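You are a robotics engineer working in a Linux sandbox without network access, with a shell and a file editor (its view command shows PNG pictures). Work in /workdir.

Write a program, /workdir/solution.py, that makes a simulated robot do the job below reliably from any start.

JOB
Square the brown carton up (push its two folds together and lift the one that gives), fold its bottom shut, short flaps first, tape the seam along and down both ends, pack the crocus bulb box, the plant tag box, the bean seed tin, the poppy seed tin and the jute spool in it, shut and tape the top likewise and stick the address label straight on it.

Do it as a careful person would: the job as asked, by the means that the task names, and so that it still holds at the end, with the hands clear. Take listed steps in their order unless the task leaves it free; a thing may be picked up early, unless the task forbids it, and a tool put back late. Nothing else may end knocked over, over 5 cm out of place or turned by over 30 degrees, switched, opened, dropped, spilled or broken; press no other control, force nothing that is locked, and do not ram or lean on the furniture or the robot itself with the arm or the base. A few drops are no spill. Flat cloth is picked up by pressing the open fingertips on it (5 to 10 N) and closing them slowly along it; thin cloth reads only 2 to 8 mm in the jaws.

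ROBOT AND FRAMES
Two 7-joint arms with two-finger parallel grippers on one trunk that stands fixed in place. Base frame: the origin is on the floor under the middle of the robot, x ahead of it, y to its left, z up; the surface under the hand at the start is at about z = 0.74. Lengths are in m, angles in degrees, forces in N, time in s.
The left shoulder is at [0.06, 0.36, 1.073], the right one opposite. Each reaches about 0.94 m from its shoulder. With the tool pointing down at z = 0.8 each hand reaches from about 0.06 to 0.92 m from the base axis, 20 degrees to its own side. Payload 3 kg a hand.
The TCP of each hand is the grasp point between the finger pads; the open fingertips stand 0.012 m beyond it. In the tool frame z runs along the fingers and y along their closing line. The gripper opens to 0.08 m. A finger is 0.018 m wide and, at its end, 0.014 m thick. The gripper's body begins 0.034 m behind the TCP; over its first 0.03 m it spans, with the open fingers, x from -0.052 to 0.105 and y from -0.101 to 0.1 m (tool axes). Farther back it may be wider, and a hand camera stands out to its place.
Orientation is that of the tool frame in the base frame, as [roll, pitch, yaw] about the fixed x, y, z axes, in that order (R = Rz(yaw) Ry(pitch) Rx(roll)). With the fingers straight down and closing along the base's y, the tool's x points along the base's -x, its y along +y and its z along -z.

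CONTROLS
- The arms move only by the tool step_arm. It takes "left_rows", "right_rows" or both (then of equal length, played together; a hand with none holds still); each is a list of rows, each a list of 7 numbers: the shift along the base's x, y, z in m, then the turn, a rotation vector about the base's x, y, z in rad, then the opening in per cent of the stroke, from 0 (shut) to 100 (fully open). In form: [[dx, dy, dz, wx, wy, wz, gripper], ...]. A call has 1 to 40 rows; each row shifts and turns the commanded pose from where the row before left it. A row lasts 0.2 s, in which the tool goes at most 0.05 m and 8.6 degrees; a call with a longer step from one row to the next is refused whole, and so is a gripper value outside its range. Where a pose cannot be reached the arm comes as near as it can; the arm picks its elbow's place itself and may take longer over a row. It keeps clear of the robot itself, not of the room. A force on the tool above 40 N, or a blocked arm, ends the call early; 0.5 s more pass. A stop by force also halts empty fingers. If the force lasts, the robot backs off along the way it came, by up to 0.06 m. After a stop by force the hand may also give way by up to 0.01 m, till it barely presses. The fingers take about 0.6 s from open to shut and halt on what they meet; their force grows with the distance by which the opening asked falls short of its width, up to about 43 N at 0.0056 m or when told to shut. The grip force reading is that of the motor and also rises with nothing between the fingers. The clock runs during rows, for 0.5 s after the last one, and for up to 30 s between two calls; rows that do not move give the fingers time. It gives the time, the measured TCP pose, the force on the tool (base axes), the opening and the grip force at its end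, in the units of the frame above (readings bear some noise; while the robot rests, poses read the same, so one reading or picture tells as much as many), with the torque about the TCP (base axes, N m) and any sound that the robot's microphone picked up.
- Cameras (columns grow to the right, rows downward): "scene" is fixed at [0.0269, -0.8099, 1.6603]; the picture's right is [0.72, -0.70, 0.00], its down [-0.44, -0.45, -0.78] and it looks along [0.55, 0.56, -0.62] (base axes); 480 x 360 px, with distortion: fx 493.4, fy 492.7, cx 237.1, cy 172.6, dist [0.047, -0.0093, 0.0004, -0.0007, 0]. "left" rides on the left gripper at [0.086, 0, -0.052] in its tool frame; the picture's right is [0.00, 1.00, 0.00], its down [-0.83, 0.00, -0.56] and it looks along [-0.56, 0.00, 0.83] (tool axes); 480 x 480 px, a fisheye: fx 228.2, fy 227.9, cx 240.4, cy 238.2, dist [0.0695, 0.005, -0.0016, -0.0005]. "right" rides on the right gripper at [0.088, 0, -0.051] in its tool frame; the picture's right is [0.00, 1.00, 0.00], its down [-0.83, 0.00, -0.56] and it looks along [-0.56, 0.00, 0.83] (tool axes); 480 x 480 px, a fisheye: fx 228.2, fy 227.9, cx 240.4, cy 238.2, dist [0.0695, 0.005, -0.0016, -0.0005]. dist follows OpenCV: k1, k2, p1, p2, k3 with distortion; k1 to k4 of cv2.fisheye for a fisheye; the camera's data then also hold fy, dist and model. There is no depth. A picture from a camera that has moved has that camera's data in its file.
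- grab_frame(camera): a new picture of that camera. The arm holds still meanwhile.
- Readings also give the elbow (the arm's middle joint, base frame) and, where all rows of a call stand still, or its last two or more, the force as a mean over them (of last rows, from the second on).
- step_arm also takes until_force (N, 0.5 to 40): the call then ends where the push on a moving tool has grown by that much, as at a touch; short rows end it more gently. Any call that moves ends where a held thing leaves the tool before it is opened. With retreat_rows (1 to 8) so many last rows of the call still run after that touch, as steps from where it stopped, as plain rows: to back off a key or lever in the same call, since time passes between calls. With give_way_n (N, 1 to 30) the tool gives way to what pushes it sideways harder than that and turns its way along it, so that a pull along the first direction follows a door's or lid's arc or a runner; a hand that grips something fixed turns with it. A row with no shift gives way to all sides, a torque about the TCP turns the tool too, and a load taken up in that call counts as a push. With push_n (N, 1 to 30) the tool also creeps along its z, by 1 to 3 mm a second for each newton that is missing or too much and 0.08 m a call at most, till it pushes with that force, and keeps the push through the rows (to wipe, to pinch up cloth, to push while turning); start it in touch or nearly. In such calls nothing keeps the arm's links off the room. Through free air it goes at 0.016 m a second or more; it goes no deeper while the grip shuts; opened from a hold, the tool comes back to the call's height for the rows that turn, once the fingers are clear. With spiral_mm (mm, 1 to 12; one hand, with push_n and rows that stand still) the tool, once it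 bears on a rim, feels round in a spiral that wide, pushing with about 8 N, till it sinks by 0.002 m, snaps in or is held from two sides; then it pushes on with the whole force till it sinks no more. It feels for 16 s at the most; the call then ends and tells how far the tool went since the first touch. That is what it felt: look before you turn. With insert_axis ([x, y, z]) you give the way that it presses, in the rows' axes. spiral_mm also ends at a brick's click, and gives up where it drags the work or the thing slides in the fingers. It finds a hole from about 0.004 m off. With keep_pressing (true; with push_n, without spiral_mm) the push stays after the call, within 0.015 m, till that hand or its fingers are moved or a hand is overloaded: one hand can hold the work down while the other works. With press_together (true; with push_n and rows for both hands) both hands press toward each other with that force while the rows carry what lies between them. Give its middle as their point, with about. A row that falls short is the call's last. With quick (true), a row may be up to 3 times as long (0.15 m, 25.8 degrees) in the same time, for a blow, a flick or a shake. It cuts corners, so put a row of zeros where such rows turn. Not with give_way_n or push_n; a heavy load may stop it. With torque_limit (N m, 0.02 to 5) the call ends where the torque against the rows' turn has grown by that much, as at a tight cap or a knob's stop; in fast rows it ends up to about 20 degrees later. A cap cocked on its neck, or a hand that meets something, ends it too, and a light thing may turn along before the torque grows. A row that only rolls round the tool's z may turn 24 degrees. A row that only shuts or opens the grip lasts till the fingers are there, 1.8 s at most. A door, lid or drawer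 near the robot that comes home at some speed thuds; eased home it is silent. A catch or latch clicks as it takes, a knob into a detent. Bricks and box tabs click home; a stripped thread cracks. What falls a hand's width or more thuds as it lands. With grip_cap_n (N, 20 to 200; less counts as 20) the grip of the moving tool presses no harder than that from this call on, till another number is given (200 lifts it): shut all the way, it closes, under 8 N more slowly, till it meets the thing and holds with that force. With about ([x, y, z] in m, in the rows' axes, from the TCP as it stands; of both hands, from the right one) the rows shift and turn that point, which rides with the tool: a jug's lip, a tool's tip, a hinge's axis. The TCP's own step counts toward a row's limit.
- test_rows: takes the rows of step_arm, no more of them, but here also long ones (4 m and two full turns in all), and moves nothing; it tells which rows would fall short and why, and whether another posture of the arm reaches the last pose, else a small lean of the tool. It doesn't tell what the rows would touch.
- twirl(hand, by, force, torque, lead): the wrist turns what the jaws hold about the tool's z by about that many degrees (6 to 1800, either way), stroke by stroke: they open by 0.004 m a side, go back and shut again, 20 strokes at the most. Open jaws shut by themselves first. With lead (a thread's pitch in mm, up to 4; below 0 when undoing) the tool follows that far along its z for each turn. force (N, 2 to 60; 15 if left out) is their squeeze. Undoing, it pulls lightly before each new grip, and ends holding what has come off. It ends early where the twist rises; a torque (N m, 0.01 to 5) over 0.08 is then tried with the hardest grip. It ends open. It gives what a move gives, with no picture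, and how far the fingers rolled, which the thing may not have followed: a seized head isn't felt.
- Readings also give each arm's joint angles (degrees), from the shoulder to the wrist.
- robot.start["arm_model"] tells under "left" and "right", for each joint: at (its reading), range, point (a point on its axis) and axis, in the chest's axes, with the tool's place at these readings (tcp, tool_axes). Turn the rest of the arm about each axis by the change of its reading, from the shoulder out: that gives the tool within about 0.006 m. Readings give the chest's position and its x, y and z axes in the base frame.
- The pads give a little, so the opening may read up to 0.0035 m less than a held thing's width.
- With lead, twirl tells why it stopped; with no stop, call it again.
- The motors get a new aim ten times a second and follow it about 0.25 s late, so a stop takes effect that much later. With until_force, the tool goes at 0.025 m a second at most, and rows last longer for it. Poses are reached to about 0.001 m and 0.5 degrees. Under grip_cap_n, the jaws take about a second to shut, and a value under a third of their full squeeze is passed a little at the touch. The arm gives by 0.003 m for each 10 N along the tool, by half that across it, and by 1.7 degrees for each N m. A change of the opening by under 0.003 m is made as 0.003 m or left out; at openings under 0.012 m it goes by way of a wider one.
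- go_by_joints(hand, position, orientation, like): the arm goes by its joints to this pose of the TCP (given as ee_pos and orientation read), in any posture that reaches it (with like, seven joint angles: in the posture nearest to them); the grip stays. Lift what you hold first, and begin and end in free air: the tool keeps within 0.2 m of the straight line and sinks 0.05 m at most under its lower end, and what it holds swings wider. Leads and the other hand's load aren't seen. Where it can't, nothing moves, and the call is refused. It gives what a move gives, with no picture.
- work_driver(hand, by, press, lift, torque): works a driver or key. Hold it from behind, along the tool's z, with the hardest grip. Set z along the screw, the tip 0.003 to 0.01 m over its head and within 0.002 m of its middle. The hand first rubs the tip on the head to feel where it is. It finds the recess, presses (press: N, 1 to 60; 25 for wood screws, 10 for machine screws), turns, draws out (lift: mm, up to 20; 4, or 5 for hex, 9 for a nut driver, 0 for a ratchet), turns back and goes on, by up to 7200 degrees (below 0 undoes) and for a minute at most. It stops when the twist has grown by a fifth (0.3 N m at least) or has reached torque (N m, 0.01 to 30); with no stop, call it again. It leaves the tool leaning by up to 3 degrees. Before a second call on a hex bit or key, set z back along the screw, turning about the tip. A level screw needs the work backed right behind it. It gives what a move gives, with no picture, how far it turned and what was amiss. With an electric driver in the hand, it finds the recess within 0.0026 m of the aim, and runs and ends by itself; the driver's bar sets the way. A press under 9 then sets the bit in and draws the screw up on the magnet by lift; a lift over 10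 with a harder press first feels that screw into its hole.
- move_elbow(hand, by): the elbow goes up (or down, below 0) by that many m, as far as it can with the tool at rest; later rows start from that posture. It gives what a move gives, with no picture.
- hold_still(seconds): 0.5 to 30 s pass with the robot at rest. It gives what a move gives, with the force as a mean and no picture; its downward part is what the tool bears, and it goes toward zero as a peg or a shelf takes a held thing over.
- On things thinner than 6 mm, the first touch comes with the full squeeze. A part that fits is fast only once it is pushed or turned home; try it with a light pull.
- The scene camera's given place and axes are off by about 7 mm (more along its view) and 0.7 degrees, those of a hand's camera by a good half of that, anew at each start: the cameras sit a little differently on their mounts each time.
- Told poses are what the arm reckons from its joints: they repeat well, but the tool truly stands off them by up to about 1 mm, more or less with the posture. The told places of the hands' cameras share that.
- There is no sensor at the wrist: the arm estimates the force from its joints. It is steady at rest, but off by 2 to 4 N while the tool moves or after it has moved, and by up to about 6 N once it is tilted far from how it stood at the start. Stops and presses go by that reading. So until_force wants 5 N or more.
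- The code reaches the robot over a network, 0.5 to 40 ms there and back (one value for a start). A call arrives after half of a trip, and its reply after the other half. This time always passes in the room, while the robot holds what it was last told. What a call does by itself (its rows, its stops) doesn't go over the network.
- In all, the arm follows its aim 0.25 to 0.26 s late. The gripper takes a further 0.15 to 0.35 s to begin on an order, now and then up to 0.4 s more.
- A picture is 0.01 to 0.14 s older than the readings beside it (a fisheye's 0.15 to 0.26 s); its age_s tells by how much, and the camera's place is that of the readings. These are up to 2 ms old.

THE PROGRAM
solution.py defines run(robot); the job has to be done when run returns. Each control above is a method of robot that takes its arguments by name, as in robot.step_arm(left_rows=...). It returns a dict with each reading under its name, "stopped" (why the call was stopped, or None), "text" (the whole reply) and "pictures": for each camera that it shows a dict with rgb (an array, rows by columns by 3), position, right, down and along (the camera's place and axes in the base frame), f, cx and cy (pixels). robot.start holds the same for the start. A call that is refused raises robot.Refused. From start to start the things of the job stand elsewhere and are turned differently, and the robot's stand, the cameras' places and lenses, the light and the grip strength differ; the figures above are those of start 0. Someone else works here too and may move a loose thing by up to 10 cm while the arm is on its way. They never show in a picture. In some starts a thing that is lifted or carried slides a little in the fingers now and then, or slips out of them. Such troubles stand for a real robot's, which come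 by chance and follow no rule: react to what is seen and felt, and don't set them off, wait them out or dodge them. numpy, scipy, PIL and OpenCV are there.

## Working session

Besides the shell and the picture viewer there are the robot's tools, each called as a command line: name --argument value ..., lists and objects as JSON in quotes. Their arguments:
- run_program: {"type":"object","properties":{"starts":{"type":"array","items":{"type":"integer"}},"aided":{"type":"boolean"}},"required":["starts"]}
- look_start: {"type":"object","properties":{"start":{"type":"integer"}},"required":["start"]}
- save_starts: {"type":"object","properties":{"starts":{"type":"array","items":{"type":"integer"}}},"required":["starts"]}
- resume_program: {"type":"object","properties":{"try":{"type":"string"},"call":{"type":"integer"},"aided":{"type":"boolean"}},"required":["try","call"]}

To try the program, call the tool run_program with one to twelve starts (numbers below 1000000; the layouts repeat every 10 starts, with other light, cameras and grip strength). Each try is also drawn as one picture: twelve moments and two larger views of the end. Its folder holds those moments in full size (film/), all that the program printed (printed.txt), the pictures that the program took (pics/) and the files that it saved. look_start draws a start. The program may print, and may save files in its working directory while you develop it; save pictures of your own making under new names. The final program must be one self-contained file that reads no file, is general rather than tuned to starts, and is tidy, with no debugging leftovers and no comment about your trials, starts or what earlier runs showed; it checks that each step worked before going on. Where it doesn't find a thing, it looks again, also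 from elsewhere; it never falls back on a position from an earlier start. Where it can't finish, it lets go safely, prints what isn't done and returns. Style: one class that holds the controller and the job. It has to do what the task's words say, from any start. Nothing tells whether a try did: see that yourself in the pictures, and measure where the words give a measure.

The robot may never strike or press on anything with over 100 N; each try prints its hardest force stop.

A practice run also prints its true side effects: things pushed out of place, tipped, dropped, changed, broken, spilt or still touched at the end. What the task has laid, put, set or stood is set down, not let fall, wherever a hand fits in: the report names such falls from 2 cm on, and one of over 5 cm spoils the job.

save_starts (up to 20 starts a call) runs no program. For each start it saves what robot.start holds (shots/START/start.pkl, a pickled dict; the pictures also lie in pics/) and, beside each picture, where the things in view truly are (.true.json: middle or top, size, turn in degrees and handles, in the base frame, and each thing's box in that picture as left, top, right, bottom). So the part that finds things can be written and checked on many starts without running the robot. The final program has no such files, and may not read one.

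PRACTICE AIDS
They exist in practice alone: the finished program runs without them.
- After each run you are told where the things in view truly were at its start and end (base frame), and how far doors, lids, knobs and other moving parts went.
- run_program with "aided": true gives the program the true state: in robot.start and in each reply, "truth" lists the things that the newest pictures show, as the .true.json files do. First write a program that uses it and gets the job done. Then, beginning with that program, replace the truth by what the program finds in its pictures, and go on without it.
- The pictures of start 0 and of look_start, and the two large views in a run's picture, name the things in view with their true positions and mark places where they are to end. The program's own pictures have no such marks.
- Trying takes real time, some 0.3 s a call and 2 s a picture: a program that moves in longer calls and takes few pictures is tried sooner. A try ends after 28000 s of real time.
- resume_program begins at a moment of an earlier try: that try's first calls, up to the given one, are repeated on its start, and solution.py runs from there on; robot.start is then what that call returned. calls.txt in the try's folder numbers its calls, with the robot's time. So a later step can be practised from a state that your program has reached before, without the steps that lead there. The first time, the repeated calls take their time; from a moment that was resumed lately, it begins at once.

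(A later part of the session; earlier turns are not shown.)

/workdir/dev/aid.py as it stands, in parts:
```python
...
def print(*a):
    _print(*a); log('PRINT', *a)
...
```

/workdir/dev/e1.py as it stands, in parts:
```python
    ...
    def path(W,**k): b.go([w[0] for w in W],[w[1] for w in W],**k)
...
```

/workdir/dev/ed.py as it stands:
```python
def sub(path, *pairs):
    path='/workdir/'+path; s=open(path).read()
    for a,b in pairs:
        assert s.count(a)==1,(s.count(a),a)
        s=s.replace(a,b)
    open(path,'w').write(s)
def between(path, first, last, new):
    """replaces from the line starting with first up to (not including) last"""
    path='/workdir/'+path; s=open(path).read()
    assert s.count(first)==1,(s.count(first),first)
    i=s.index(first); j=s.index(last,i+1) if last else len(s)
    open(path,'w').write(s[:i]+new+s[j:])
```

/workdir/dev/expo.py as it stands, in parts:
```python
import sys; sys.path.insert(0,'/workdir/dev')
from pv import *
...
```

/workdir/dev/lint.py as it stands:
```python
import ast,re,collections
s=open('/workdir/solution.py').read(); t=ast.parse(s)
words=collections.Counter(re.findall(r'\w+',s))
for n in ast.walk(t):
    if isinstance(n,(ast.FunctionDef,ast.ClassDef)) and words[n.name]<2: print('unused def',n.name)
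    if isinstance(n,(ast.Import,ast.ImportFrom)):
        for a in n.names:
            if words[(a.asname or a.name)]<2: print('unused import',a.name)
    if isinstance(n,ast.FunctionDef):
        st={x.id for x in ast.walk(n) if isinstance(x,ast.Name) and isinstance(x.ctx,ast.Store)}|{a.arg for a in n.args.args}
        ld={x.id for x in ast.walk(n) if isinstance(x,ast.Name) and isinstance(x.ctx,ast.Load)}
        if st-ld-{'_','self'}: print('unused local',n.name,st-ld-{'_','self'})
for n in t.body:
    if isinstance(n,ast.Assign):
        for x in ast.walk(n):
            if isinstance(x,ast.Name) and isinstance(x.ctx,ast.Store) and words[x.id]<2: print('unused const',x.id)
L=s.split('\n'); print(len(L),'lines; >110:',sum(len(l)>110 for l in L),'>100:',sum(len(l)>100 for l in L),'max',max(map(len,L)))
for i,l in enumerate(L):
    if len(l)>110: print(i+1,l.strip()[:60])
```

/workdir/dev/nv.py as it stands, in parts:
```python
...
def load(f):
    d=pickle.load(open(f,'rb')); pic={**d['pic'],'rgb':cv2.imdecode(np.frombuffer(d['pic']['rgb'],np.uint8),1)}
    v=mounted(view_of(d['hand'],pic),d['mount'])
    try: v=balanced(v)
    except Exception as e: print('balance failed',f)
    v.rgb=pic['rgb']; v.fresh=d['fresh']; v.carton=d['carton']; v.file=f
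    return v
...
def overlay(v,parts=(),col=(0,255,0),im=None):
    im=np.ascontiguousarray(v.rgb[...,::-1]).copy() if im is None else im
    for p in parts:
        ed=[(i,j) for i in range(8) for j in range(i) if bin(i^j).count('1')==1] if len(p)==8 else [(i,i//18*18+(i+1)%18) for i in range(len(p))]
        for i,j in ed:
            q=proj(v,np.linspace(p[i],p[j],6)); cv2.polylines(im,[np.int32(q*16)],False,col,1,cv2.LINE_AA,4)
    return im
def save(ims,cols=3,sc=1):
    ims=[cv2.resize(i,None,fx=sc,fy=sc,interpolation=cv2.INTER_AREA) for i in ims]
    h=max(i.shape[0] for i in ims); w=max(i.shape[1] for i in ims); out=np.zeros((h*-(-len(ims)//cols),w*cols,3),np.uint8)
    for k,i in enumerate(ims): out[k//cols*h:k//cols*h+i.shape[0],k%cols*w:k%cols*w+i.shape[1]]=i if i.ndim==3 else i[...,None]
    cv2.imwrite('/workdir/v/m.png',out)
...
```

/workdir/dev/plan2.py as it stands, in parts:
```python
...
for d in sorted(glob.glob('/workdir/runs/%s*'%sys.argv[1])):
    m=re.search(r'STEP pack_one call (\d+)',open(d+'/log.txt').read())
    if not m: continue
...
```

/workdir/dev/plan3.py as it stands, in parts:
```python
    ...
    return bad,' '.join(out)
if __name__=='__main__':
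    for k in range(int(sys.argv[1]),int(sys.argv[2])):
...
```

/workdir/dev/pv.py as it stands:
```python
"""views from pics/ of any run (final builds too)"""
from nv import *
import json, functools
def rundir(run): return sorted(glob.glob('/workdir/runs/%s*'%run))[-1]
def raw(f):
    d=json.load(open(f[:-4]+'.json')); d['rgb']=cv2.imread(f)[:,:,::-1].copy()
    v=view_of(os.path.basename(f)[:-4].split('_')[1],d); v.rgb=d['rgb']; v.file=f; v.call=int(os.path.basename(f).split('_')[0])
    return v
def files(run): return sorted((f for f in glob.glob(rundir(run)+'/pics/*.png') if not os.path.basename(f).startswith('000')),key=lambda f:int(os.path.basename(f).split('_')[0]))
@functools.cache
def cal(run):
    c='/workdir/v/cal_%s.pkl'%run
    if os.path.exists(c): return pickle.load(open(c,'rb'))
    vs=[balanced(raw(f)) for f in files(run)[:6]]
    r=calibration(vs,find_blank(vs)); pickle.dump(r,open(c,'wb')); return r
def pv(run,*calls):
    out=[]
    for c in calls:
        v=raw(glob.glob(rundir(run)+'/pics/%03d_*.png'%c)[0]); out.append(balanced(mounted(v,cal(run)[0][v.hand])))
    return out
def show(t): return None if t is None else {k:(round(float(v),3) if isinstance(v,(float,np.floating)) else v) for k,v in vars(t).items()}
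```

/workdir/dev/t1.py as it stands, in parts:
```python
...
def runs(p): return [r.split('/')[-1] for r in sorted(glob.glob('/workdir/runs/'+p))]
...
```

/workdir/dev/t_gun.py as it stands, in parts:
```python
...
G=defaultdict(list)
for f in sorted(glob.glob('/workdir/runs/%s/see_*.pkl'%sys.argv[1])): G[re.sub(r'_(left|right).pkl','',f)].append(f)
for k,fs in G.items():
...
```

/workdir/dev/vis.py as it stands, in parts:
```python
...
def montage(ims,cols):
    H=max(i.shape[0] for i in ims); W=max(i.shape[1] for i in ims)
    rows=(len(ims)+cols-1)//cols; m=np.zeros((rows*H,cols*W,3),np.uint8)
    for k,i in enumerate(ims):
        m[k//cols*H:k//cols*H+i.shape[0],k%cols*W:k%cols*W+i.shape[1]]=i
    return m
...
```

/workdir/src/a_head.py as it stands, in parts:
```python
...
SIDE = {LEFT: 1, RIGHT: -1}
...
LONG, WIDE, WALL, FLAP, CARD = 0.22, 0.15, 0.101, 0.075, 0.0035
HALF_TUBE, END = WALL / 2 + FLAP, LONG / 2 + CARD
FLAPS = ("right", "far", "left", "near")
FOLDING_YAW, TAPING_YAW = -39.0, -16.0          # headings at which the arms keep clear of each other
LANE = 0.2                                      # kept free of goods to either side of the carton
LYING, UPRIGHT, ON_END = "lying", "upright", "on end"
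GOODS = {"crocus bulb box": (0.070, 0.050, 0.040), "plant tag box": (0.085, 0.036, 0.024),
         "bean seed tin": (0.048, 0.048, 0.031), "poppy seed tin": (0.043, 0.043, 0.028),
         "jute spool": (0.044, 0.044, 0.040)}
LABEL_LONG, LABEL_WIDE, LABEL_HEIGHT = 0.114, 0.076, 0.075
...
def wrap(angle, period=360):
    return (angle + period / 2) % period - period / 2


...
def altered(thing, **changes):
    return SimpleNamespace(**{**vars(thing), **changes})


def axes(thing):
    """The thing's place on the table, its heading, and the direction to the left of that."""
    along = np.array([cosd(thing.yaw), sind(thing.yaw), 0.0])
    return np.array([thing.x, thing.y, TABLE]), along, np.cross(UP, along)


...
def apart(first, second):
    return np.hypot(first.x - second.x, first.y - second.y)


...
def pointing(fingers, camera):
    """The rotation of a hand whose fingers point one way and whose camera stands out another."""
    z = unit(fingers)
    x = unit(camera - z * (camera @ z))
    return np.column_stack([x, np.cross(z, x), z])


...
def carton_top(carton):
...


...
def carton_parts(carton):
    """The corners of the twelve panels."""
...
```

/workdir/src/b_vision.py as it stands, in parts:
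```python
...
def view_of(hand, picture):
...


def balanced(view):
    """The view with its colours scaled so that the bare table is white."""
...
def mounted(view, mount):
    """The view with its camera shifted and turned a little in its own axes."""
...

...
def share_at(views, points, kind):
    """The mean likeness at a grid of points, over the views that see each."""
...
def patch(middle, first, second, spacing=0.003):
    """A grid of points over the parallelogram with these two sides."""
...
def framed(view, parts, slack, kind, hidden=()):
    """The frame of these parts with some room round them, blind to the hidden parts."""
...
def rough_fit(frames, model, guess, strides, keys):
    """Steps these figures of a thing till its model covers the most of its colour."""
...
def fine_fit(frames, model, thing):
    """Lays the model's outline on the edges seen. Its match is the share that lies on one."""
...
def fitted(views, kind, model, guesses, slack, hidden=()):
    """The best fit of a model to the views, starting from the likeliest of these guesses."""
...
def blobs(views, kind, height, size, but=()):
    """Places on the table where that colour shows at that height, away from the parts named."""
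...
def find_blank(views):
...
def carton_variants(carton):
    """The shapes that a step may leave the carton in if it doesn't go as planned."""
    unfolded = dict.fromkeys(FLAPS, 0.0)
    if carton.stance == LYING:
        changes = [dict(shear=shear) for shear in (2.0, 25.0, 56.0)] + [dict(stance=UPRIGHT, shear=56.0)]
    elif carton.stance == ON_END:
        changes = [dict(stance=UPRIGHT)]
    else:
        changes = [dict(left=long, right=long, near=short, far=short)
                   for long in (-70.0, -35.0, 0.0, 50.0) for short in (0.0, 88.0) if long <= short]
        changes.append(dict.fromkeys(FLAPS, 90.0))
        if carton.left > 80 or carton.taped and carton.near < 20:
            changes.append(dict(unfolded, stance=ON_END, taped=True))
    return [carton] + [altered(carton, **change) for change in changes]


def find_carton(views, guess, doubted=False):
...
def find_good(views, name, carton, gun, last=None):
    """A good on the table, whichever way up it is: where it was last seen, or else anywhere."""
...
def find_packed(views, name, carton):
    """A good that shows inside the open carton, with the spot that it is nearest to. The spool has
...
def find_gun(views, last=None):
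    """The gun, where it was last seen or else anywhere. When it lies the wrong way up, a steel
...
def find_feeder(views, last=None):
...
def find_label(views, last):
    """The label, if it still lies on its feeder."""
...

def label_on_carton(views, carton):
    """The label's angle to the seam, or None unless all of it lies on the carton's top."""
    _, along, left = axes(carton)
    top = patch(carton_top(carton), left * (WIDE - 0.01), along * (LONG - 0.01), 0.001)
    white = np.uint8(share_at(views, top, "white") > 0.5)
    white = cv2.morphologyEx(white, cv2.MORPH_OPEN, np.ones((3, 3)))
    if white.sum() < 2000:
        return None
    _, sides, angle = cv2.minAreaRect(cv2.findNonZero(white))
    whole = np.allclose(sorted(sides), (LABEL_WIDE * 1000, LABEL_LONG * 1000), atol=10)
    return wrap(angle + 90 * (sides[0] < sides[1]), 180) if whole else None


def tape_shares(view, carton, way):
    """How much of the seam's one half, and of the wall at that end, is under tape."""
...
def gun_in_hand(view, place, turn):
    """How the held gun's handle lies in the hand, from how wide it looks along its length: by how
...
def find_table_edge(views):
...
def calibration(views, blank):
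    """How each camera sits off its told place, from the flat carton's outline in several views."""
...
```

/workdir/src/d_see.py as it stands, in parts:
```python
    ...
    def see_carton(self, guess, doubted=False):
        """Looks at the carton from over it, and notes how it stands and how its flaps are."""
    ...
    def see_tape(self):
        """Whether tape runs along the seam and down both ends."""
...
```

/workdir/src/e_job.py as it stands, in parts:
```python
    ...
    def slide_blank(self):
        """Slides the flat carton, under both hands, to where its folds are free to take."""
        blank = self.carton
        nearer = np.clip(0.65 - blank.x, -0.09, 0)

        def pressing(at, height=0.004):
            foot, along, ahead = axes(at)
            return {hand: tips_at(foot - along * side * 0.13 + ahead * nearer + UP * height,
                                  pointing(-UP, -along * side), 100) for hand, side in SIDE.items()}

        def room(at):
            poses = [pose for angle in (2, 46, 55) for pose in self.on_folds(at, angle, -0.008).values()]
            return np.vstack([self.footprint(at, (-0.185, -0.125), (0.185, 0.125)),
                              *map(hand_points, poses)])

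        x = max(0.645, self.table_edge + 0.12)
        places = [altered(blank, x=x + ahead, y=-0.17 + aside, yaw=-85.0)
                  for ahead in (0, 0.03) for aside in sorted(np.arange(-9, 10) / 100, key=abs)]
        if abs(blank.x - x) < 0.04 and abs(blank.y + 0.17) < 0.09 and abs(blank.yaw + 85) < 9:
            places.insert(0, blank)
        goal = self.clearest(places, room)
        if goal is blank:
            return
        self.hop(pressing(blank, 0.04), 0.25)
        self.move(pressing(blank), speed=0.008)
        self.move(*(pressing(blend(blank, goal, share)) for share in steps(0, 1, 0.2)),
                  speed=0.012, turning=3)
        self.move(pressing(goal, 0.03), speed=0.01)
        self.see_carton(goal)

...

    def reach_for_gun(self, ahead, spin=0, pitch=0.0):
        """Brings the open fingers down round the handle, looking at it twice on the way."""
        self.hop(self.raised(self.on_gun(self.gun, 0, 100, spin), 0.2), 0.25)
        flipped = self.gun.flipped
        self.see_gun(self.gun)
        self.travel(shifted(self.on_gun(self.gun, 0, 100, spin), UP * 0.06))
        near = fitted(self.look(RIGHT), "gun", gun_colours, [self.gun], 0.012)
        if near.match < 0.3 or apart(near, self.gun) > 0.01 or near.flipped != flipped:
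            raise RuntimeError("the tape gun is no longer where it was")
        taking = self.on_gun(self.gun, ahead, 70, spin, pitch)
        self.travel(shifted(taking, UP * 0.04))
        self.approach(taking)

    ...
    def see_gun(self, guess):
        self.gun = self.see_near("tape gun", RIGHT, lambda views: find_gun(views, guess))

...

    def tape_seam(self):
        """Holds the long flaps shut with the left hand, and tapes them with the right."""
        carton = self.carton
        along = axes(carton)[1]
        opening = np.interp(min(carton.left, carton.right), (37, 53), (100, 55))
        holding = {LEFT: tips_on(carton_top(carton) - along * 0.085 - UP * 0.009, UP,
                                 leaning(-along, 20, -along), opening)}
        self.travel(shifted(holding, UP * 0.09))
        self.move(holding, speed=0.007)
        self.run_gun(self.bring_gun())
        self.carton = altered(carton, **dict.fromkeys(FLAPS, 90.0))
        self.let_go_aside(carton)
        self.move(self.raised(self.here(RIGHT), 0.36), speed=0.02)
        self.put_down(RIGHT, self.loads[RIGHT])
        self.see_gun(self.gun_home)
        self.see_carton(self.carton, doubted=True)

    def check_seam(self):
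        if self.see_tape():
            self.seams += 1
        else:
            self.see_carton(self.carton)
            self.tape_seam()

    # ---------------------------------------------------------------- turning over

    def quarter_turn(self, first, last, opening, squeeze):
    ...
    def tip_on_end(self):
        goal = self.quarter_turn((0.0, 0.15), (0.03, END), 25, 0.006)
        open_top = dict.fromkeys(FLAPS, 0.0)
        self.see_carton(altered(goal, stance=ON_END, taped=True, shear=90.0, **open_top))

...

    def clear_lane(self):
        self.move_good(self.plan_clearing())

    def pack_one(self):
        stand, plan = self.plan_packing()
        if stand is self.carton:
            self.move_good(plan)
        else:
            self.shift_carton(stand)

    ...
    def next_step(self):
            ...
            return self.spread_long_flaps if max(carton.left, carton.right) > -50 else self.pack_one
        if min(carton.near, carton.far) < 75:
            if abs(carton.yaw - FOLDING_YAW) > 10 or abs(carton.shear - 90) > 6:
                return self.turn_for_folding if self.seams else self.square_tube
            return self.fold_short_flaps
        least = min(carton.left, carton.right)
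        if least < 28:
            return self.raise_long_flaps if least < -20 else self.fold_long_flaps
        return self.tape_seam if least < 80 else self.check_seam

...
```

```bash
cd /workdir; python3 - <<'E'
import sys; sys.path.insert(0,'dev')
from ed import *
sub('src/b_vision.py',
('''def label_on_carton(views, carton):
    """The label's angle to the seam, or None unless all of it lies on the carton's top."""
    _, along, left = axes(carton)
    top = patch(carton_top(carton), left * (WIDE - 0.01), along * (LONG - 0.01), 0.001)
    white = np.uint8(share_at(views, top, "white") > 0.5)
    white = cv2.morphologyEx(white, cv2.MORPH_OPEN, np.ones((3, 3)))
    if white.sum() < 2000:
        return None
    _, sides, angle = cv2.minAreaRect(cv2.findNonZero(white))
    whole = np.allclose(sorted(sides), (LABEL_WIDE * 1000, LABEL_LONG * 1000), atol=10)
    return wrap(angle + 90 * (sides[0] < sides[1]), 180) if whole else None
''','''def label_on_carton(views, carton):
    """The label's angle to the seam, or None unless all of it shows on the carton's top."""
    _, along, left = axes(carton)
    top = patch(carton_top(carton), left * (WIDE - 0.01), along * (LONG - 0.01), 0.001)
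    for some in [views] + [[view] for view in views]:
        white = np.uint8(share_at(some, top, "white") > 0.5)
        white = cv2.morphologyEx(white, cv2.MORPH_OPEN, np.ones((3, 3)))
        if white.sum() > 2000:
            _, sides, angle = cv2.minAreaRect(cv2.findNonZero(white))
            if np.allclose(sorted(sides), (LABEL_WIDE * 1000, LABEL_LONG * 1000), atol=10):
                return wrap(angle + 90 * (sides[0] < sides[1]), 180)
    return None
'''))
E
cat > dev/stress.py <<'E'
"""stress.py RUN kinds.. : vision on recorded views with one camera distorted; prints deviations"""
import sys; sys.path.insert(0,'/workdir/dev')
from pv import *
cv2.setNumThreads(1)
run=rundir(sys.argv[1]); rng=np.random.default_rng(0)
def lit(rgb):
    return np.float32(rgb)
D={'burn':lambda a:a*(290/np.percentile(a[60:330,100:380,1],80)),'dark':lambda a:a*.45+rng.normal(0,2.5,a.shape),'blue':lambda a:a*(.72,1,1.17),'warm':lambda a:a*(1.15,1,.72),
   'blur':lambda a:cv2.GaussianBlur(a,(0,0),1.8),'noise':lambda a:a+rng.normal(0,13,a.shape),'none':lambda a:a}
groups={}
for f in sorted(glob.glob(run+'/see_*.pkl')): groups.setdefault(int(os.path.basename(f)[4:7]),[]).append(f)
def get(call,kind,hand,mounts=None):
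    out=[]
    for f in groups[call]:
        d=pickle.load(open(f,'rb')); rgb=cv2.imdecode(np.frombuffer(d['pic']['rgb'],np.uint8),1)
        if d['hand']==hand: rgb=np.uint8(np.clip(D[kind](np.float32(rgb)),0,255))
        v0=view_of(d['hand'],{**d['pic'],'rgb':rgb}); v=balanced(mounted(v0,d['mount'])); v.carton=d['carton']; v.rgb=rgb
        a=v0.turn; y=a[:,0]; x=-.83*a[:,1]-.56*a[:,2]; T=pointing(np.cross(x,y),x); v.tcp=(v0.place-T@(.087,0,-.0515),T)
        out.append(v)
    return out
log=[l.split() for l in open(run+'/log.txt') if l.startswith('SEE')]
def dev(a,b,keys=('x','y','yaw')):
    if a is None or b is None: return '' if a is b else 'LOST' if a is None else 'FALSE'
    bad=[]
    for k in keys:
        e=(getattr(a,k)-getattr(b,k))*1000 if k in 'xy' else wrap(getattr(a,k)-getattr(b,k),180)
        if abs(e)>dict(x=4,y=4,yaw=3,shear=4).get(k,8): bad.append('%s%+.0f'%(k,e))
    if getattr(a,'size',0)!=getattr(b,'size',0) or getattr(a,'flipped',0)!=getattr(b,'flipped',0): bad.append('POSTURE')
    return ' '.join(bad)
def results(kind,hand,ref=None):
    R={}; calls=sorted(groups)
    vs=[v for c in calls[:3] for v in get(c,kind,hand)]
    blank=find_blank(vs); R['blank']=blank
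    if blank:
        mounts,blank=calibration(vs,blank); R['blank']=blank; vs=[mounted(v,mounts[v.hand]) for v in vs]
        R['mount']=np.concatenate([m*np.repeat([250,100],3) for m in mounts.values()])/5; R['edge']=np.array([find_table_edge(vs)*60])
        R['gun']=gun=find_gun(vs[:4]); R['feeder']=find_feeder(vs[:4])
        for n in GOODS: R[n]=find_good(vs[:4],n,blank,gun or ref['gun'])
    base=ref or R; gun=base['gun']; last=None; grip=None
    for c in calls[3:]:
        what=os.path.basename(groups[c][0])[8:].rsplit('_',1)[0]; lines=[l for l in log if int(l[1])==c]
        if ref and not any(f.endswith(hand+'.pkl') for f in groups[c]) or not lines: continue
        vs=get(c,kind,hand); car=vs[0].carton; l=lines[0]
        if what=='see_carton':
            R[c,'carton']=got=find_carton(vs,car,'DOUBT' in l); got=got or base[c,'carton']
            if any(l[2]=='label_on_carton' for l in lines):
                a=label_on_carton(vs,got); R[c,'label']=np.array([99 if a is None else a/3])
            if any(l[2]=='packed' for l in lines) and 'DOUBT' not in l:
                n=next(n for n in GOODS for l in lines if l[2]=='good' and n.startswith(l[3]))
                R[c,'out',n]=find_good(vs,n,got,gun); R[c,'in',n]=np.array([9*bool(find_packed(vs,n,got))])
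        elif what=='see_near':
            l=next(l for l in lines if l[2] in('good','gun','feeder')); m=re.search(r'\(([-\d.]+),([-\d.]+),([-\d]+)\)',' '.join(l))
            if not m: continue
            at=SimpleNamespace(x=float(m[1])+.003,y=float(m[2])-.002,yaw=float(m[3]),flipped='FLIPPED' in l)
            if l[2]=='good': n=next(n for n in GOODS if n.startswith(l[3])); R[c,n]=find_good(vs,n,car,gun,at); last=base[c,n]
            elif l[2]=='gun': R[c,'gun']=find_gun(vs,at); last=base[c,'gun']
            else: R[c,'label']=find_label(vs,at)
        elif what in('reach_for_gun','pack_one','clear_lane') and last:
            g=what=='reach_for_gun'; r=fitted(vs,'gun' if g else last.name,gun_colours if g else good_parts,[last],.012)
            R[c,'close',getattr(last,'name','gun')]=r if r.match>(.3 if g else .35) else None
        elif what=='tape_seam':
            r=gun_in_hand(vs[0],*vs[0].tcp)
            if vs[0].tcp[1][2,2]<-.9: grip=r
            else: R[c,'droop']=(r-grip)/(2.5,.003)
        elif what=='see_tape':
            R[c,'tape']=np.array([min(tape_shares(v,car,-SIDE[v.hand])) for v in vs])*9
    return R
if __name__=='__main__':
  ref=results('none',None)
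  for kind in sys.argv[2:]:
    for hand in SIDE:
        R=results(kind,hand,ref); out=[]
        for k,a in R.items():
            b=ref[k]
            if isinstance(a,np.ndarray): d='%s/%s'%(np.round(a,1),np.round(b,1)) if abs(a-b).max()>1 else ''
            else: d=dev(a,b,('x','y') if getattr(b,'axis',0)==2 else ('x','y','yaw','shear',*FLAPS) if hasattr(b,'shear') else ('x','y','yaw'))
            if d: out.append('%s: %s'%(k if isinstance(k,str) else ' '.join(str(x)[:6] for x in k),d))
        print(os.path.basename(run),kind,hand,'|','; '.join(out),flush=True)
E
(time python3 dev/stress.py 090_start41 burn blue dark) 2>&1 > /tmp/s1.txt | grep real & python3 dev/stress.py 090_start46 burn warm noise > /tmp/s2.txt 2>&1; wait; cut -c1-700 /tmp/s1.txt /tmp/s2.txt
```

```text
real	5m46.996s
090_start41 burn left | blank: x-59 y-56 yaw-89; crocus bulb box: x-4; plant tag box: x-6; bean seed tin: x-7; poppy seed tin: y+6; 253 jute s: LOST; 388 carton: right-16 left-78
090_start41 burn right | edge: [29.6]/[31.1]
090_start41 blue left | plant tag box: x-5 yaw+3; 388 carton: right-14 left-14
090_start41 blue right | 
090_start41 dark left | blank: x-58 y-56 yaw-89; crocus bulb box: x-4; plant tag box: x-6; bean seed tin: x-7; poppy seed tin: y+6
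090_start41 dark right | 
090_start46 burn left | 
090_start46 burn right | edge: [28.5]/[30.7]; 23 jute s: LOST; 44 carton: LOST; 256 jute s: x+77 y-33
090_start46 warm left | 
090_start46 warm right | 
090_start46 noise left | plant tag box: y+4
090_start46 noise right | plant tag box: y+4; poppy seed tin: x-6 POSTURE; 25 close jute s: LOST; 124 droop: [ 0.7 -0.6]/[-0.3 -0.8]; 344 droop: [-1.1 -1.5]/[-0.  -0.4]
```

```bash
cd /workdir; cat > /tmp/a.py <<'E'
import sys; sys.argv=['','090_start41']; sys.path.insert(0,'/workdir/dev')
from stress import *
shape = dict(shear=2.0, stance=LYING, taped=False, **dict.fromkeys(FLAPS, 0.0))
for kind in ('none','dark'):
    vs=[v for c in sorted(groups)[:3] for v in get(c,kind,'left')]
    for spot in blobs(vs,'card',.005,.22):
        print(kind,show(spot))
        guesses=[altered(spot, yaw=yaw, **shape) for yaw in (-90.0, -120.0, -60.0)]
        frames=[framed(v,[p for g in guesses for p in carton_parts(g)],.06,'card') for v in vs]
        for g in guesses:
            r=rough_fit(frames,carton_parts,g,[24,12,6,3],('x','y','yaw')); f=fine_fit(frames,carton_parts,r)
            print('  ',round(r.x,3),round(r.y,3),r.yaw,round(r.cover),'->',round(f.x,3),round(f.y,3),round(f.yaw),round(f.match,2))
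b=find_blank(vs)
save([overlay(v,carton_parts(b)) for v in vs],3,.8)
E
python3 /tmp/a.py
```

```text
none {'x': 0.667, 'y': -0.206, 'yaw': 0.0}
   0.658 -0.21 -93.0 201906 -> 0.658 -0.214 -93 0.52
   0.657 -0.214 -93.0 202151 -> 0.658 -0.214 -93 0.52
   0.657 -0.213 -93.0 202439 -> 0.658 -0.214 -93 0.52
none {'x': 0.762, 'y': -0.433, 'yaw': 0.0}
   0.594 -0.264 -3.0 158649 -> 0.598 -0.269 -2 0.44
   0.654 -0.213 -93.0 168878 -> 0.658 -0.213 -93 0.6
   0.596 -0.263 0.0 158741 -> 0.598 -0.269 -2 0.46
none {'x': 0.504, 'y': -0.389, 'yaw': 0.0}
   0.657 -0.212 -93.0 190505 -> 0.654 -0.213 -93 0.54
   0.655 -0.213 -93.0 190772 -> 0.654 -0.213 -93 0.54
   0.655 -0.213 -93.0 190674 -> 0.654 -0.213 -93 0.54
none {'x': 0.504, 'y': -0.022, 'yaw': 0.0}
   0.714 -0.167 0.0 157062 -> 0.711 -0.162 -4 0.33
   0.657 -0.206 -93.0 178793 -> 0.654 -0.202 -93 0.51
   0.656 -0.204 -93.0 178580 -> 0.654 -0.202 -93 0.52
dark {'x': 0.655, 'y': -0.282, 'yaw': 0.0}
   0.655 -0.209 -93.0 196722 -> 0.657 -0.213 -93 0.55
   0.658 -0.211 -93.0 196937 -> 0.657 -0.213 -93 0.55
   0.657 -0.214 -93.0 197302 -> 0.657 -0.213 -93 0.55
dark {'x': 0.5, 'y': -0.09, 'yaw': 0.0}
   0.658 -0.205 -93.0 211688 -> 0.654 -0.202 -93 0.47
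   0.657 -0.205 -93.0 211830 -> 0.654 -0.202 -93 0.47
   0.655 -0.207 -93.0 211369 -> 0.654 -0.202 -93 0.46
dark {'x': 0.742, 'y': -0.05, 'yaw': 0.0}
   0.654 -0.206 -93.0 187420 -> 0.657 -0.202 -92 0.55
   0.655 -0.204 -93.0 187622 -> 0.657 -0.202 -92 0.55
   0.654 -0.207 -93.0 186999 -> 0.657 -0.202 -92 0.54
dark {'x': 0.81, 'y': -0.473, 'yaw': 0.0}
   0.606 -0.263 -6.0 123959 -> 0.598 -0.27 -2 0.56
   0.596 -0.268 -3.0 127836 -> 0.598 -0.27 -2 0.56
   0.593 -0.268 -3.0 127532 -> 0.598 -0.27 -2 0.57
```

View /workdir/v/m.png

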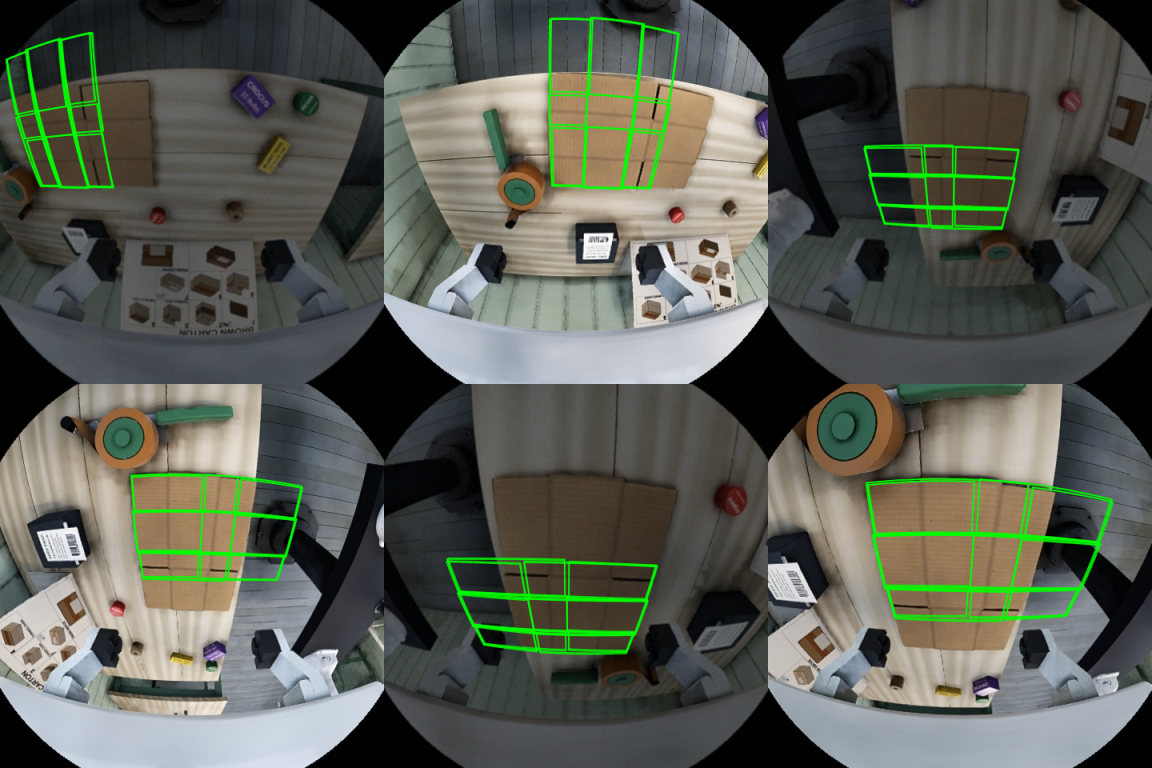

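```bash
cd /workdir; python3 - <<'E'
import sys; sys.path.insert(0,'dev')
from ed import *
between('src/b_vision.py','def find_blank(views):','def carton_variants',
'''def find_blank(views):
    """The flat carton, which is by far the largest patch of its colour."""
    shape = dict(shear=2.0, stance=LYING, taped=False, **dict.fromkeys(FLAPS, 0.0))
    fits = [fitted(views, "card", carton_parts, [altered(spot, yaw=yaw, **shape)], 0.06)
            for spot in itertools.islice(blobs(views, "card", 0.005, 0.22), 1)
            for yaw in (-90.0, -120.0, -60.0)]
    return max((fit for fit in fits if fit.match > 0.3), key=lambda fit: fit.cover, default=None)


''')
E
cat > /tmp/b.py <<'E'
import sys; sys.path.insert(0,'/workdir/dev')
from pv import *
cv2.setNumThreads(1)
for d in sorted(glob.glob('/workdir/runs/09[03]_start*')+glob.glob('/workdir/runs/086_start*')):
    vs=[balanced(raw(f)) for f in files(os.path.basename(d))[:6]]
    a,b=find_blank(vs[:2]),find_blank(vs); m,c=calibration(vs,b)
    e=fitted([mounted(v,m[v.hand]) for v in vs],'card',carton_parts,[c],0.)
    print(d[-2:],'%.3f %.3f %.0f m%.2f %.2f %.2f d%.0f'%(c.x,c.y,c.yaw,a.match,b.match,e.match,apart(b,c)*1000),end=' | ')
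E
python3 /tmp/b.py > /tmp/b.txt 2>&1 &
cat > /tmp/a.py <<'E'
import sys; sys.argv=['','090_start41']; sys.path.insert(0,'/workdir/dev')
from stress import *
print([' '.join(l) for l in log if l[1]=='388'])
ims=[]
for kind in ('none','blue','burn'):
    vs=get(388,kind,'left'); g=vs[0].carton
    a=fitted(vs,'card',carton_parts,[g],.03); b=find_carton(vs,g,True); print(kind,show(a),'\n   ',show(b))
    ims+=[overlay(v,carton_parts(b))[90:370,100:380] for v in vs]
save(ims,6,.9)
E
python3 /tmp/a.py; wait; cat /tmp/b.txt
```

```text
['SEE 388 carton (0.640,-0.143,-16) upT sh91 f[90, 90, 90, 90] m0.88 err -2,1,-0,-0,-0,0,-0,0 DOUBT 14s']
none {'x': 0.64, 'y': -0.143, 'yaw': -15.791, 'shear': 90.798, 'stance': 'upright', 'taped': True, 'right': 90.0, 'far': 90.0, 'left': 90.0, 'near': 90.0, 'cover': 26367.949, 'match': 0.883} 
    {'x': 0.64, 'y': -0.143, 'yaw': -15.791, 'shear': 90.798, 'stance': 'upright', 'taped': True, 'right': 90.0, 'far': 90.0, 'left': 90.0, 'near': 90.0, 'cover': 26367.949, 'match': 0.883}
blue {'x': 0.64, 'y': -0.143, 'yaw': -15.789, 'shear': 90.754, 'stance': 'upright', 'taped': True, 'right': 90.0, 'far': 90.0, 'left': 90.0, 'near': 90.0, 'cover': 26370.451, 'match': 0.883} 
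    {'x': 0.64, 'y': -0.144, 'yaw': -15.804, 'shear': 90.309, 'stance': 'upright', 'taped': True, 'right': 76.0, 'far': 88.0, 'left': 76.0, 'near': 88.0, 'cover': 23419.402, 'match': 0.884}
burn {'x': 0.64, 'y': -0.143, 'yaw': -15.954, 'shear': 90.613, 'stance': 'upright', 'taped': True, 'right': 90.0, 'far': 90.0, 'left': 90.0, 'near': 90.0, 'cover': 17574.594, 'match': 0.685} 
    {'x': 0.64, 'y': -0.143, 'yaw': -15.983, 'shear': 90.816, 'stance': 'upright', 'taped': True, 'right': 73.52, 'far': 88.0, 'left': -168.161, 'near': 88.0, 'cover': 15095.441, 'match': 0.71}
30 0.648 -0.142 -94 m0.70 0.82 0.95 d2 | 31 0.656 -0.214 -93 m0.76 0.33 0.89 d5 | 32 0.668 -0.182 -72 m0.66 0.61 0.92 d2 | 33 0.669 -0.138 -112 m0.71 0.54 0.96 d3 | 34 0.738 -0.210 -94 m0.70 0.49 0.96 d3 | 35 0.665 -0.188 -66 m0.76 0.67 0.96 d3 | 36 0.633 -0.247 -84 m0.62 0.41 0.97 d8 | 37 0.630 -0.170 -82 m0.63 0.62 0.95 d3 | 38 0.752 -0.152 -83 m0.86 0.59 0.95 d5 | 39 0.708 0.001 -106 m0.53 0.65 0.92 d3 | 40 0.649 -0.142 -94 m0.81 0.67 0.96 d2 | 41 0.656 -0.212 -93 m0.72 0.52 0.92 d3 | 42 0.669 -0.182 -72 m0.70 0.60 0.96 d1 | 43 0.669 -0.139 -113 m0.76 0.63 0.95 d3 | 44 0.738 -0.212 -94 m0.68 0.56 0.95 d1 | 45 0.665 -0.187 -66 m0.96 0.48 0.96 d5 | 46 0.635 -0.247 -84 m0.97 0.65 0.98 d2 | 47 0.630 -0.168 -82 m0.98 0.65 0.95 d4 | 48 0.751 -0.152 -83 m0.66 0.53 0.94 d4 | 49 0.708 -0.002 -106 m0.69 0.56 0.98 d4 | 50 0.648 -0.141 -94 m0.90 0.74 0.93 d2 | 51 0.657 -0.211 -93 m0.63 0.44 0.93 d5 | 52 0.667 -0.182 -72 m0.64 0.49 0.95 d5 | 53 0.668 -0.137 -112 m0.86 0.70 0.96 d2 | 54 0.738 -0.211 -94 m0.72 0.54 0.96 d3 | 55 0.665 -0.187 -66 m0.44 0.51 0.99 d2 | 56 0.633 -0.248 -84 m0.49 0.55 0.99 d1 | 57 0.632 -0.168 -82 m0.57 0.50 0.72 d1 | 58 0.752 -0.153 -83 m0.72 0.68 0.95 d1 | 59 0.708 0.000 -106 m0.66 0.64 0.94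 d2 | 
```

View /workdir/v/m.png

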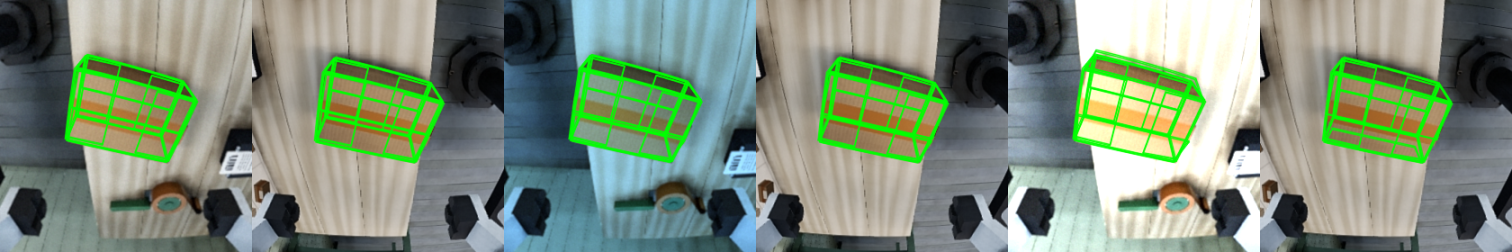

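```bash
cd /workdir; python3 - <<'E'
import sys; sys.path.insert(0,'dev')
from ed import *
sub('src/b_vision.py',('if fit.match > 0.3), key=lambda fit: fit.cover','if fit.match > 0.2), key=lambda fit: fit.cover'))
sub('src/e_job.py',
('''        self.see_gun(self.gun_home)
        self.see_carton(self.carton, doubted=True)

    def check_seam(self):
        if self.see_tape():
            self.seams += 1
        else:
            self.see_carton(self.carton)
            self.tape_seam()
''','''        self.see_gun(self.gun_home)
        self.see_carton(self.carton)

    def check_seam(self):
        if self.see_tape():
            self.seams += 1
            self.carton = altered(self.carton, **SHUT)
        else:
            self.see_carton(self.carton, doubted=True)
            if min(self.carton.left, self.carton.right) > 28:
                self.tape_seam()
'''),
('self.carton = altered(carton, **dict.fromkeys(FLAPS, 90.0))','self.carton = altered(carton, **SHUT)'),
('''        open_top = dict.fromkeys(FLAPS, 0.0)
        self.see_carton(altered(goal, stance=ON_END, taped=True, shear=90.0, **open_top))''',
'''        self.see_carton(altered(goal, stance=ON_END, taped=True, shear=90.0, **UNFOLDED))'''),
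('self.tape_seam if least < 80 else','self.tape_seam if least < 65 else'))
sub('src/a_head.py',('''FLAPS = ("right", "far", "left", "near")
''','''FLAPS = ("right", "far", "left", "near")
UNFOLDED, SHUT = dict.fromkeys(FLAPS, 0.0), dict.fromkeys(FLAPS, 90.0)
'''))
sub('src/b_vision.py',
('taped=False, **dict.fromkeys(FLAPS, 0.0))','taped=False, **UNFOLDED)'),
('''    unfolded = dict.fromkeys(FLAPS, 0.0)
''',''),('changes.append(dict.fromkeys(FLAPS, 90.0))','changes.append(SHUT)'),('dict(unfolded, stance','dict(UNFOLDED, stance'))
s=open('dev/stress.py').read()
s=s.replace("'none':lambda a:a}","'none':lambda a:a,\n   'mild':lambda a:cv2.GaussianBlur(a*rng.uniform(.75,1.2)*np.exp(rng.normal(0,.06,3)),(0,0),rng.uniform(.3,1.))+rng.normal(0,rng.uniform(1,5),a.shape)}")
s=s.replace("v=balanced(mounted(v0,d['mount']));","v=balanced(mounted(v0,d['mount']+(kind=='mild' and d['hand']==hand)*ERR*(1 if d['mount'].any() else 3)));")
s=s.replace("groups={}\n","groups={}; ERR=np.random.default_rng().normal(0,1,6)*np.repeat([.001,.002],3)\n")
s=s.replace("dict(x=4,y=4,yaw=3,shear=4).get(k,8)","dict(x=6,y=6,yaw=4,shear=5).get(k,12)").replace("rng=np.random.default_rng(0)","rng=np.random.default_rng()")
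open('dev/stress.py','w').write(s)
E
python3 dev/mk.py && python3 dev/lint.py | tail -3; (for r in 40 42 43 44 45 47 48 49; do python3 dev/stress.py 090_start$r mild; done > /tmp/s1.txt 2>&1 &)
```

```text
2023 pickle.dump(dict(hand=v.hand, mount=s.mounts[v.hand], pic={*
2028 log('GOOD', plan.good.name, plan.hand, plan.spot, round(geta
2041 if s._depth == 1: log('MISHAP', str(e)[:90], [(x.name, x.lin
```

run_program --starts '[57,272,259,232,200,358,294,100,332,344,239,291]' --aided true

```text
start 57: the program ran to its end; ended at 672 s after 270 calls; force stops 0; side effects: none; picture: runs/103_start57/film.png
truly, at the start (base frame, m): brown carton middle [0.621, -0.095, 0.742], turned -82.0 degrees; crocus bulb box middle [0.828, 0.226, 0.76], turned -88.0 degrees; brown carton inside top [0.577, -0.101, 0.818], turned -82.0 degrees; plant tag box middle [0.606, 0.366, 0.752], turned 104.0 degrees; bean seed tin middle [0.665, 0.198, 0.756], turned -24.0 degrees; poppy seed tin middle [0.735, 0.117, 0.754], turned -90.0 degrees; jute spool middle [0.892, -0.155, 0.76], turned 35.0 degrees; address label middle [0.935, -0.281, 0.815], turned -84.0 degrees; brown carton back bottom flap middle [0.554, -0.256, 0.751], turned to 0.0 degrees (shut 90.0, open 0.0); brown carton back wall middle [0.642, -0.243, 0.751], turned to 178.0 degrees (shut 90.0, open 0.0); brown carton front bottom flap middle [0.533, -0.107, 0.742], turned to 0.0 degrees (shut 90.0, open 0.0); brown carton back top flap middle [0.73, -0.231, 0.751], turned to 0.0 degrees (shut 90.0, open 0.0); brown carton left bottom flap middle [0.532, -0.072, 0.748], turned to 0.0 degrees (shut 90.0, open 0.0); brown carton left wall middle [0.616, -0.06, 0.748], turned to 2.0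 degrees (shut 90.0, open 0.0); brown carton front top flap middle [0.709, -0.083, 0.742], turned to 0.0 degrees (shut 90.0, open 0.0); brown carton left top flap middle [0.7, -0.049, 0.748], turned to 0.0 degrees (shut 90.0, open 0.0)
truly, at the end (base frame, m): brown carton middle [0.618, -0.212, 0.866], turned -15.0 degrees; crocus bulb box middle [0.828, 0.226, 0.76], turned -88.0 degrees; brown carton inside top [0.639, -0.138, 0.911], turned -15.0 degrees; plant tag box middle [0.606, 0.366, 0.752], turned 104.0 degrees; bean seed tin middle [0.665, 0.198, 0.756], turned -24.0 degrees; poppy seed tin middle [0.735, 0.117, 0.754], turned -90.0 degrees; jute spool middle [0.666, -0.439, 0.76], turned 38.0 degrees; address label middle [0.935, -0.281, 0.815], turned -84.0 degrees; brown carton front bottom flap middle [0.628, -0.175, 0.917], turned to 90.3 degrees (shut 90.0, open 0.0); brown carton back bottom flap middle [0.655, -0.102, 0.917], turned to 90.3 degrees (shut 90.0, open 0.0); brown carton left bottom flap middle [0.57, -0.12, 0.912], turned to 92.3 degrees (shut 90.0, open 0.0); brown carton back wall middle [0.665, -0.065, 0.866], turned to 92.6 degrees (shut 90.0, open 0.0); brown carton right bottom flap middle [0.713, -0.157, 0.913], turned to 90.1 degrees (shut 90.0, open 0.0); brown carton left wall middle [0.534, -0.109, 0.866], turned to 87.4 degrees (shut 90.0, open 0.0); brown carton right wall middle [0.749, -0.168, 0.866], turned to 87.4 degrees (shut 90.0, open 0.0); brown carton front top flap middle [0.618, -0.211, 0.778], turned to 0.8 degrees (shut 90.0, open 0.0)
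truly, parts that move: brown carton back bottom flap turns from 90 (shut) to 0 (open) degrees: 0 at the start, -61.6 to 90.3 on the way, 90.3 at the end; brown carton back wall turns from 90 (shut) to 0 (open) degrees: 178 at the start, 48.1 to 178 on the way, 92.6 at the end; brown carton front bottom flap turns from 90 (shut) to 0 (open) degrees: 0 at the start, -61.9 to 90.4 on the way, 90.3 at the end; brown carton back top flap turns from 90 (shut) to 0 (open) degrees: 0 at the start, 0 to 1.1 on the way, 0.9 at the end; brown carton left bottom flap turns from 90 (shut) to 0 (open) degrees: 0 at the start, 0 to 152 on the way, 92.3 at the end; brown carton left wall turns from 90 (shut) to 0 (open) degrees: 2 at the start, 2 to 131.9 on the way, 87.4 at the end; brown carton front top flap turns from 90 (shut) to 0 (open) degrees: 0 at the start, -0.1 to 1.5 on the way, 0.8 at the end; brown carton left top flap turns from 90 (shut) to 0 (open) degrees: 0 at the start, 0 to 0 on the way, 0 at the end
square tube: a move ended early (stopped in row 2 (left hand): the arm was blocked (arm near the other arm); the commanded pose is now the measured one)
square tube: a move ended early (stopped in row 1 (left hand): the arm was blocked (arm near the other arm); the commanded pose is now the measured one)
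square tube: a move ended early (stopped in row 12 (left hand): the arm was blocked (arm near the other arm); the commanded pose is now the measured one)
square tube: a move ended early (stopped in row 12 (left hand): the arm was blocked (arm near the other arm); the commanded pose is now the measured one)
square tube: a move ended early (stopped in row 12 (left hand): the arm was blocked (arm near the other arm); the commanded pose is now the measured one)
square tube: a move ended early (stopped in row 4 (left hand): the arm was blocked (arm near the other arm); the commanded pose is now the measured one)
Not done: folding and taping the bottom; packing the crocus bulb box; packing the plant tag box; packing the bean seed tin; packing the poppy seed tin; packing the jute spool; shutting and taping the top; sticking the label on straight

start 272: the program ran to its end; ended at 911 s after 431 calls; force stops 0; side effects: none; picture: runs/103_start272/film.png
truly, at the start (base frame, m): brown carton middle [0.645, -0.111, 0.742], turned -72.0 degrees; crocus bulb box middle [0.615, 0.17, 0.76], turned 87.0 degrees; brown carton inside top [0.603, -0.124, 0.818], turned -72.0 degrees; plant tag box middle [0.596, 0.262, 0.752], turned -13.0 degrees; bean seed tin middle [0.651, 0.075, 0.756], turned -45.0 degrees; poppy seed tin middle [0.698, 0.336, 0.754], turned -123.0 degrees; jute spool middle [0.859, -0.169, 0.76], turned -98.0 degrees; address label middle [0.876, -0.299, 0.815], turned -107.0 degrees; brown carton back bottom flap middle [0.607, -0.281, 0.751], turned to 0.0 degrees (shut 90.0, open 0.0); brown carton front bottom flap middle [0.561, -0.138, 0.742], turned to 0.0 degrees (shut 90.0, open 0.0); brown carton back wall middle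 [0.691, -0.253, 0.751], turned to 178.0 degrees (shut 90.0, open 0.0); brown carton left bottom flap middle [0.554, -0.103, 0.748], turned to 0.0 degrees (shut 90.0, open 0.0); brown carton right bottom flap middle [0.621, -0.313, 0.744], turned to -0.0 degrees (shut 90.0, open 0.0); brown carton left wall middle [0.634, -0.077, 0.748], turned to 2.0 degrees (shut 90.0, open 0.0); brown carton right wall middle [0.702, -0.287, 0.744], turned to 2.0 degrees (shut 90.0, open 0.0); brown carton back top flap middle [0.776, -0.226, 0.751], turned to 0.0 degrees (shut 90.0, open 0.0)
truly, at the end (base frame, m): brown carton middle [0.637, -0.121, 0.792], turned 164.0 degrees; address label middle [0.656, -0.046, 0.845], turned -107.0 degrees; brown carton back top flap middle [0.669, -0.01, 0.843], turned to 90.3 degrees (shut 90.0, open 0.0); brown carton front top flap middle [0.648, -0.084, 0.843], turned to 90.2 degrees (shut 90.0, open 0.0); brown carton right top flap middle [0.588, -0.027, 0.839], turned to 90.0 degrees (shut 90.0, open 0.0); brown carton left top flap middle [0.729, -0.068, 0.839], turned to 90.0 degrees (shut 90.0, open 0.0); brown carton back wall middle [0.68, 0.026, 0.792], turned to 90.1 degrees (shut 90.0, open 0.0); brown carton right wall middle [0.551, -0.016, 0.792], turned to 89.9 degrees (shut 90.0, open 0.0); brown carton left wall middle [0.766, -0.079, 0.792], turned to 89.9 degrees (shut 90.0, open 0.0); label feeder middle [0.901, -0.306, 0.777], turned -107.0 degrees; carton leaflet middle [0.997, 0.108, 0.873], turned -76.0 degrees; green tape gun middle [0.731, -0.507, 0.769], turned 20.0 degrees
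truly, parts that move: brown carton back bottom flap turns from 90 (shut) to 0 (open) degrees: 0 at the start, -61.8 to 90.5 on the way, 90 at the end; brown carton front bottom flap turns from 90 (shut) to 0 (open) degrees: 0 at the start, -61.3 to 90.5 on the way, 90 at the end; brown carton back wall turns from 90 (shut) to 0 (open) degrees: 178 at the start, 46.2 to 178 on the way, 90.1 at the end; brown carton left bottom flap turns from 90 (shut) to 0 (open) degrees: 0 at the start, 0 to 152.6 on the way, 89.7 at the end; brown carton right bottom flap turns from 90 (shut) to 0 (open) degrees: -0 at the start, -0.1 to 146.2 on the way, 89.7 at the end; brown carton left wall turns from 90 (shut) to 0 (open) degrees: 2 at the start, 2 to 133.8 on the way, 89.9 at the end; brown carton right wall turns from 90 (shut) to 0 (open) degrees: 2 at the start, 2 to 133.8 on the way, 89.9 at the end; brown carton back top flap turns from 90 (shut) to 0 (open) degrees: 0 at the start, -73.2 to 90.3 on the way, 90.3 at the end

start 259: the program ran to its end; ended at 977 s after 462 calls; force stops 0; side effects: none; picture: runs/103_start259/film.png
truly, at the start (base frame, m): brown carton middle [0.728, 0.071, 0.742], turned -106.0 degrees; crocus bulb box middle [0.93, 0.218, 0.76], turned 172.0 degrees; brown carton inside top [0.685, 0.082, 0.818], turned -106.0 degrees; plant tag box middle [0.613, 0.383, 0.752], turned 63.0 degrees; bean seed tin middle [0.562, 0.209, 0.756], turned 5.0 degrees; poppy seed tin middle [0.842, 0.354, 0.754], turned -168.0 degrees; jute spool middle [0.721, 0.302, 0.76], turned -94.0 degrees; address label middle [0.903, -0.227, 0.815], turned -92.0 degrees; brown carton back wall middle [0.688, -0.074, 0.751], turned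 to 178.0 degrees (shut 90.0, open 0.0); brown carton right bottom flap middle [0.597, -0.085, 0.744], turned to -0.0 degrees (shut 90.0, open 0.0); brown carton back bottom flap middle [0.603, -0.05, 0.751], turned to 0.0 degrees (shut 90.0, open 0.0); brown carton back top flap middle [0.774, -0.098, 0.751], turned to 0.0 degrees (shut 90.0, open 0.0); brown carton front bottom flap middle [0.643, 0.094, 0.742], turned to 0.0 degrees (shut 90.0, open 0.0); brown carton front top flap middle [0.814, 0.047, 0.742], turned to 0.0 degrees (shut 90.0, open 0.0); brown carton left wall middle [0.738, 0.104, 0.748], turned to 2.0 degrees (shut 90.0, open 0.0); brown carton left bottom flap middle [0.656, 0.127, 0.748], turned to 0.0 degrees (shut 90.0, open 0.0)
truly, at the end (base frame, m): brown carton middle [0.641, -0.099, 0.792], turned 164.0 degrees; address label middle [0.66, -0.023, 0.845], turned -107.0 degrees; brown carton front top flap middle [0.651, -0.062, 0.843], turned to 90.2 degrees (shut 90.0, open 0.0); brown carton back top flap middle [0.671, 0.013, 0.843], turned to 90.3 degrees (shut 90.0, open 0.0); brown carton right top flap middle [0.59, -0.004, 0.839], turned to 90.0 degrees (shut 90.0, open 0.0); brown carton left top flap middle [0.732, -0.045, 0.839], turned to 90.0 degrees (shut 90.0, open 0.0); brown carton back wall middle [0.681, 0.049, 0.792], turned to 90.8 degrees (shut 90.0, open 0.0); brown carton right wall middle [0.553, 0.006, 0.792], turned to 89.2 degrees (shut 90.0, open 0.0); brown carton left wall middle [0.768, -0.055, 0.792], turned to 89.2 degrees (shut 90.0, open 0.0); label feeder middle [0.929, -0.228, 0.777], turned -92.0 degrees; green tape gun middle [0.804, -0.406, 0.769], turned 11.0 degrees
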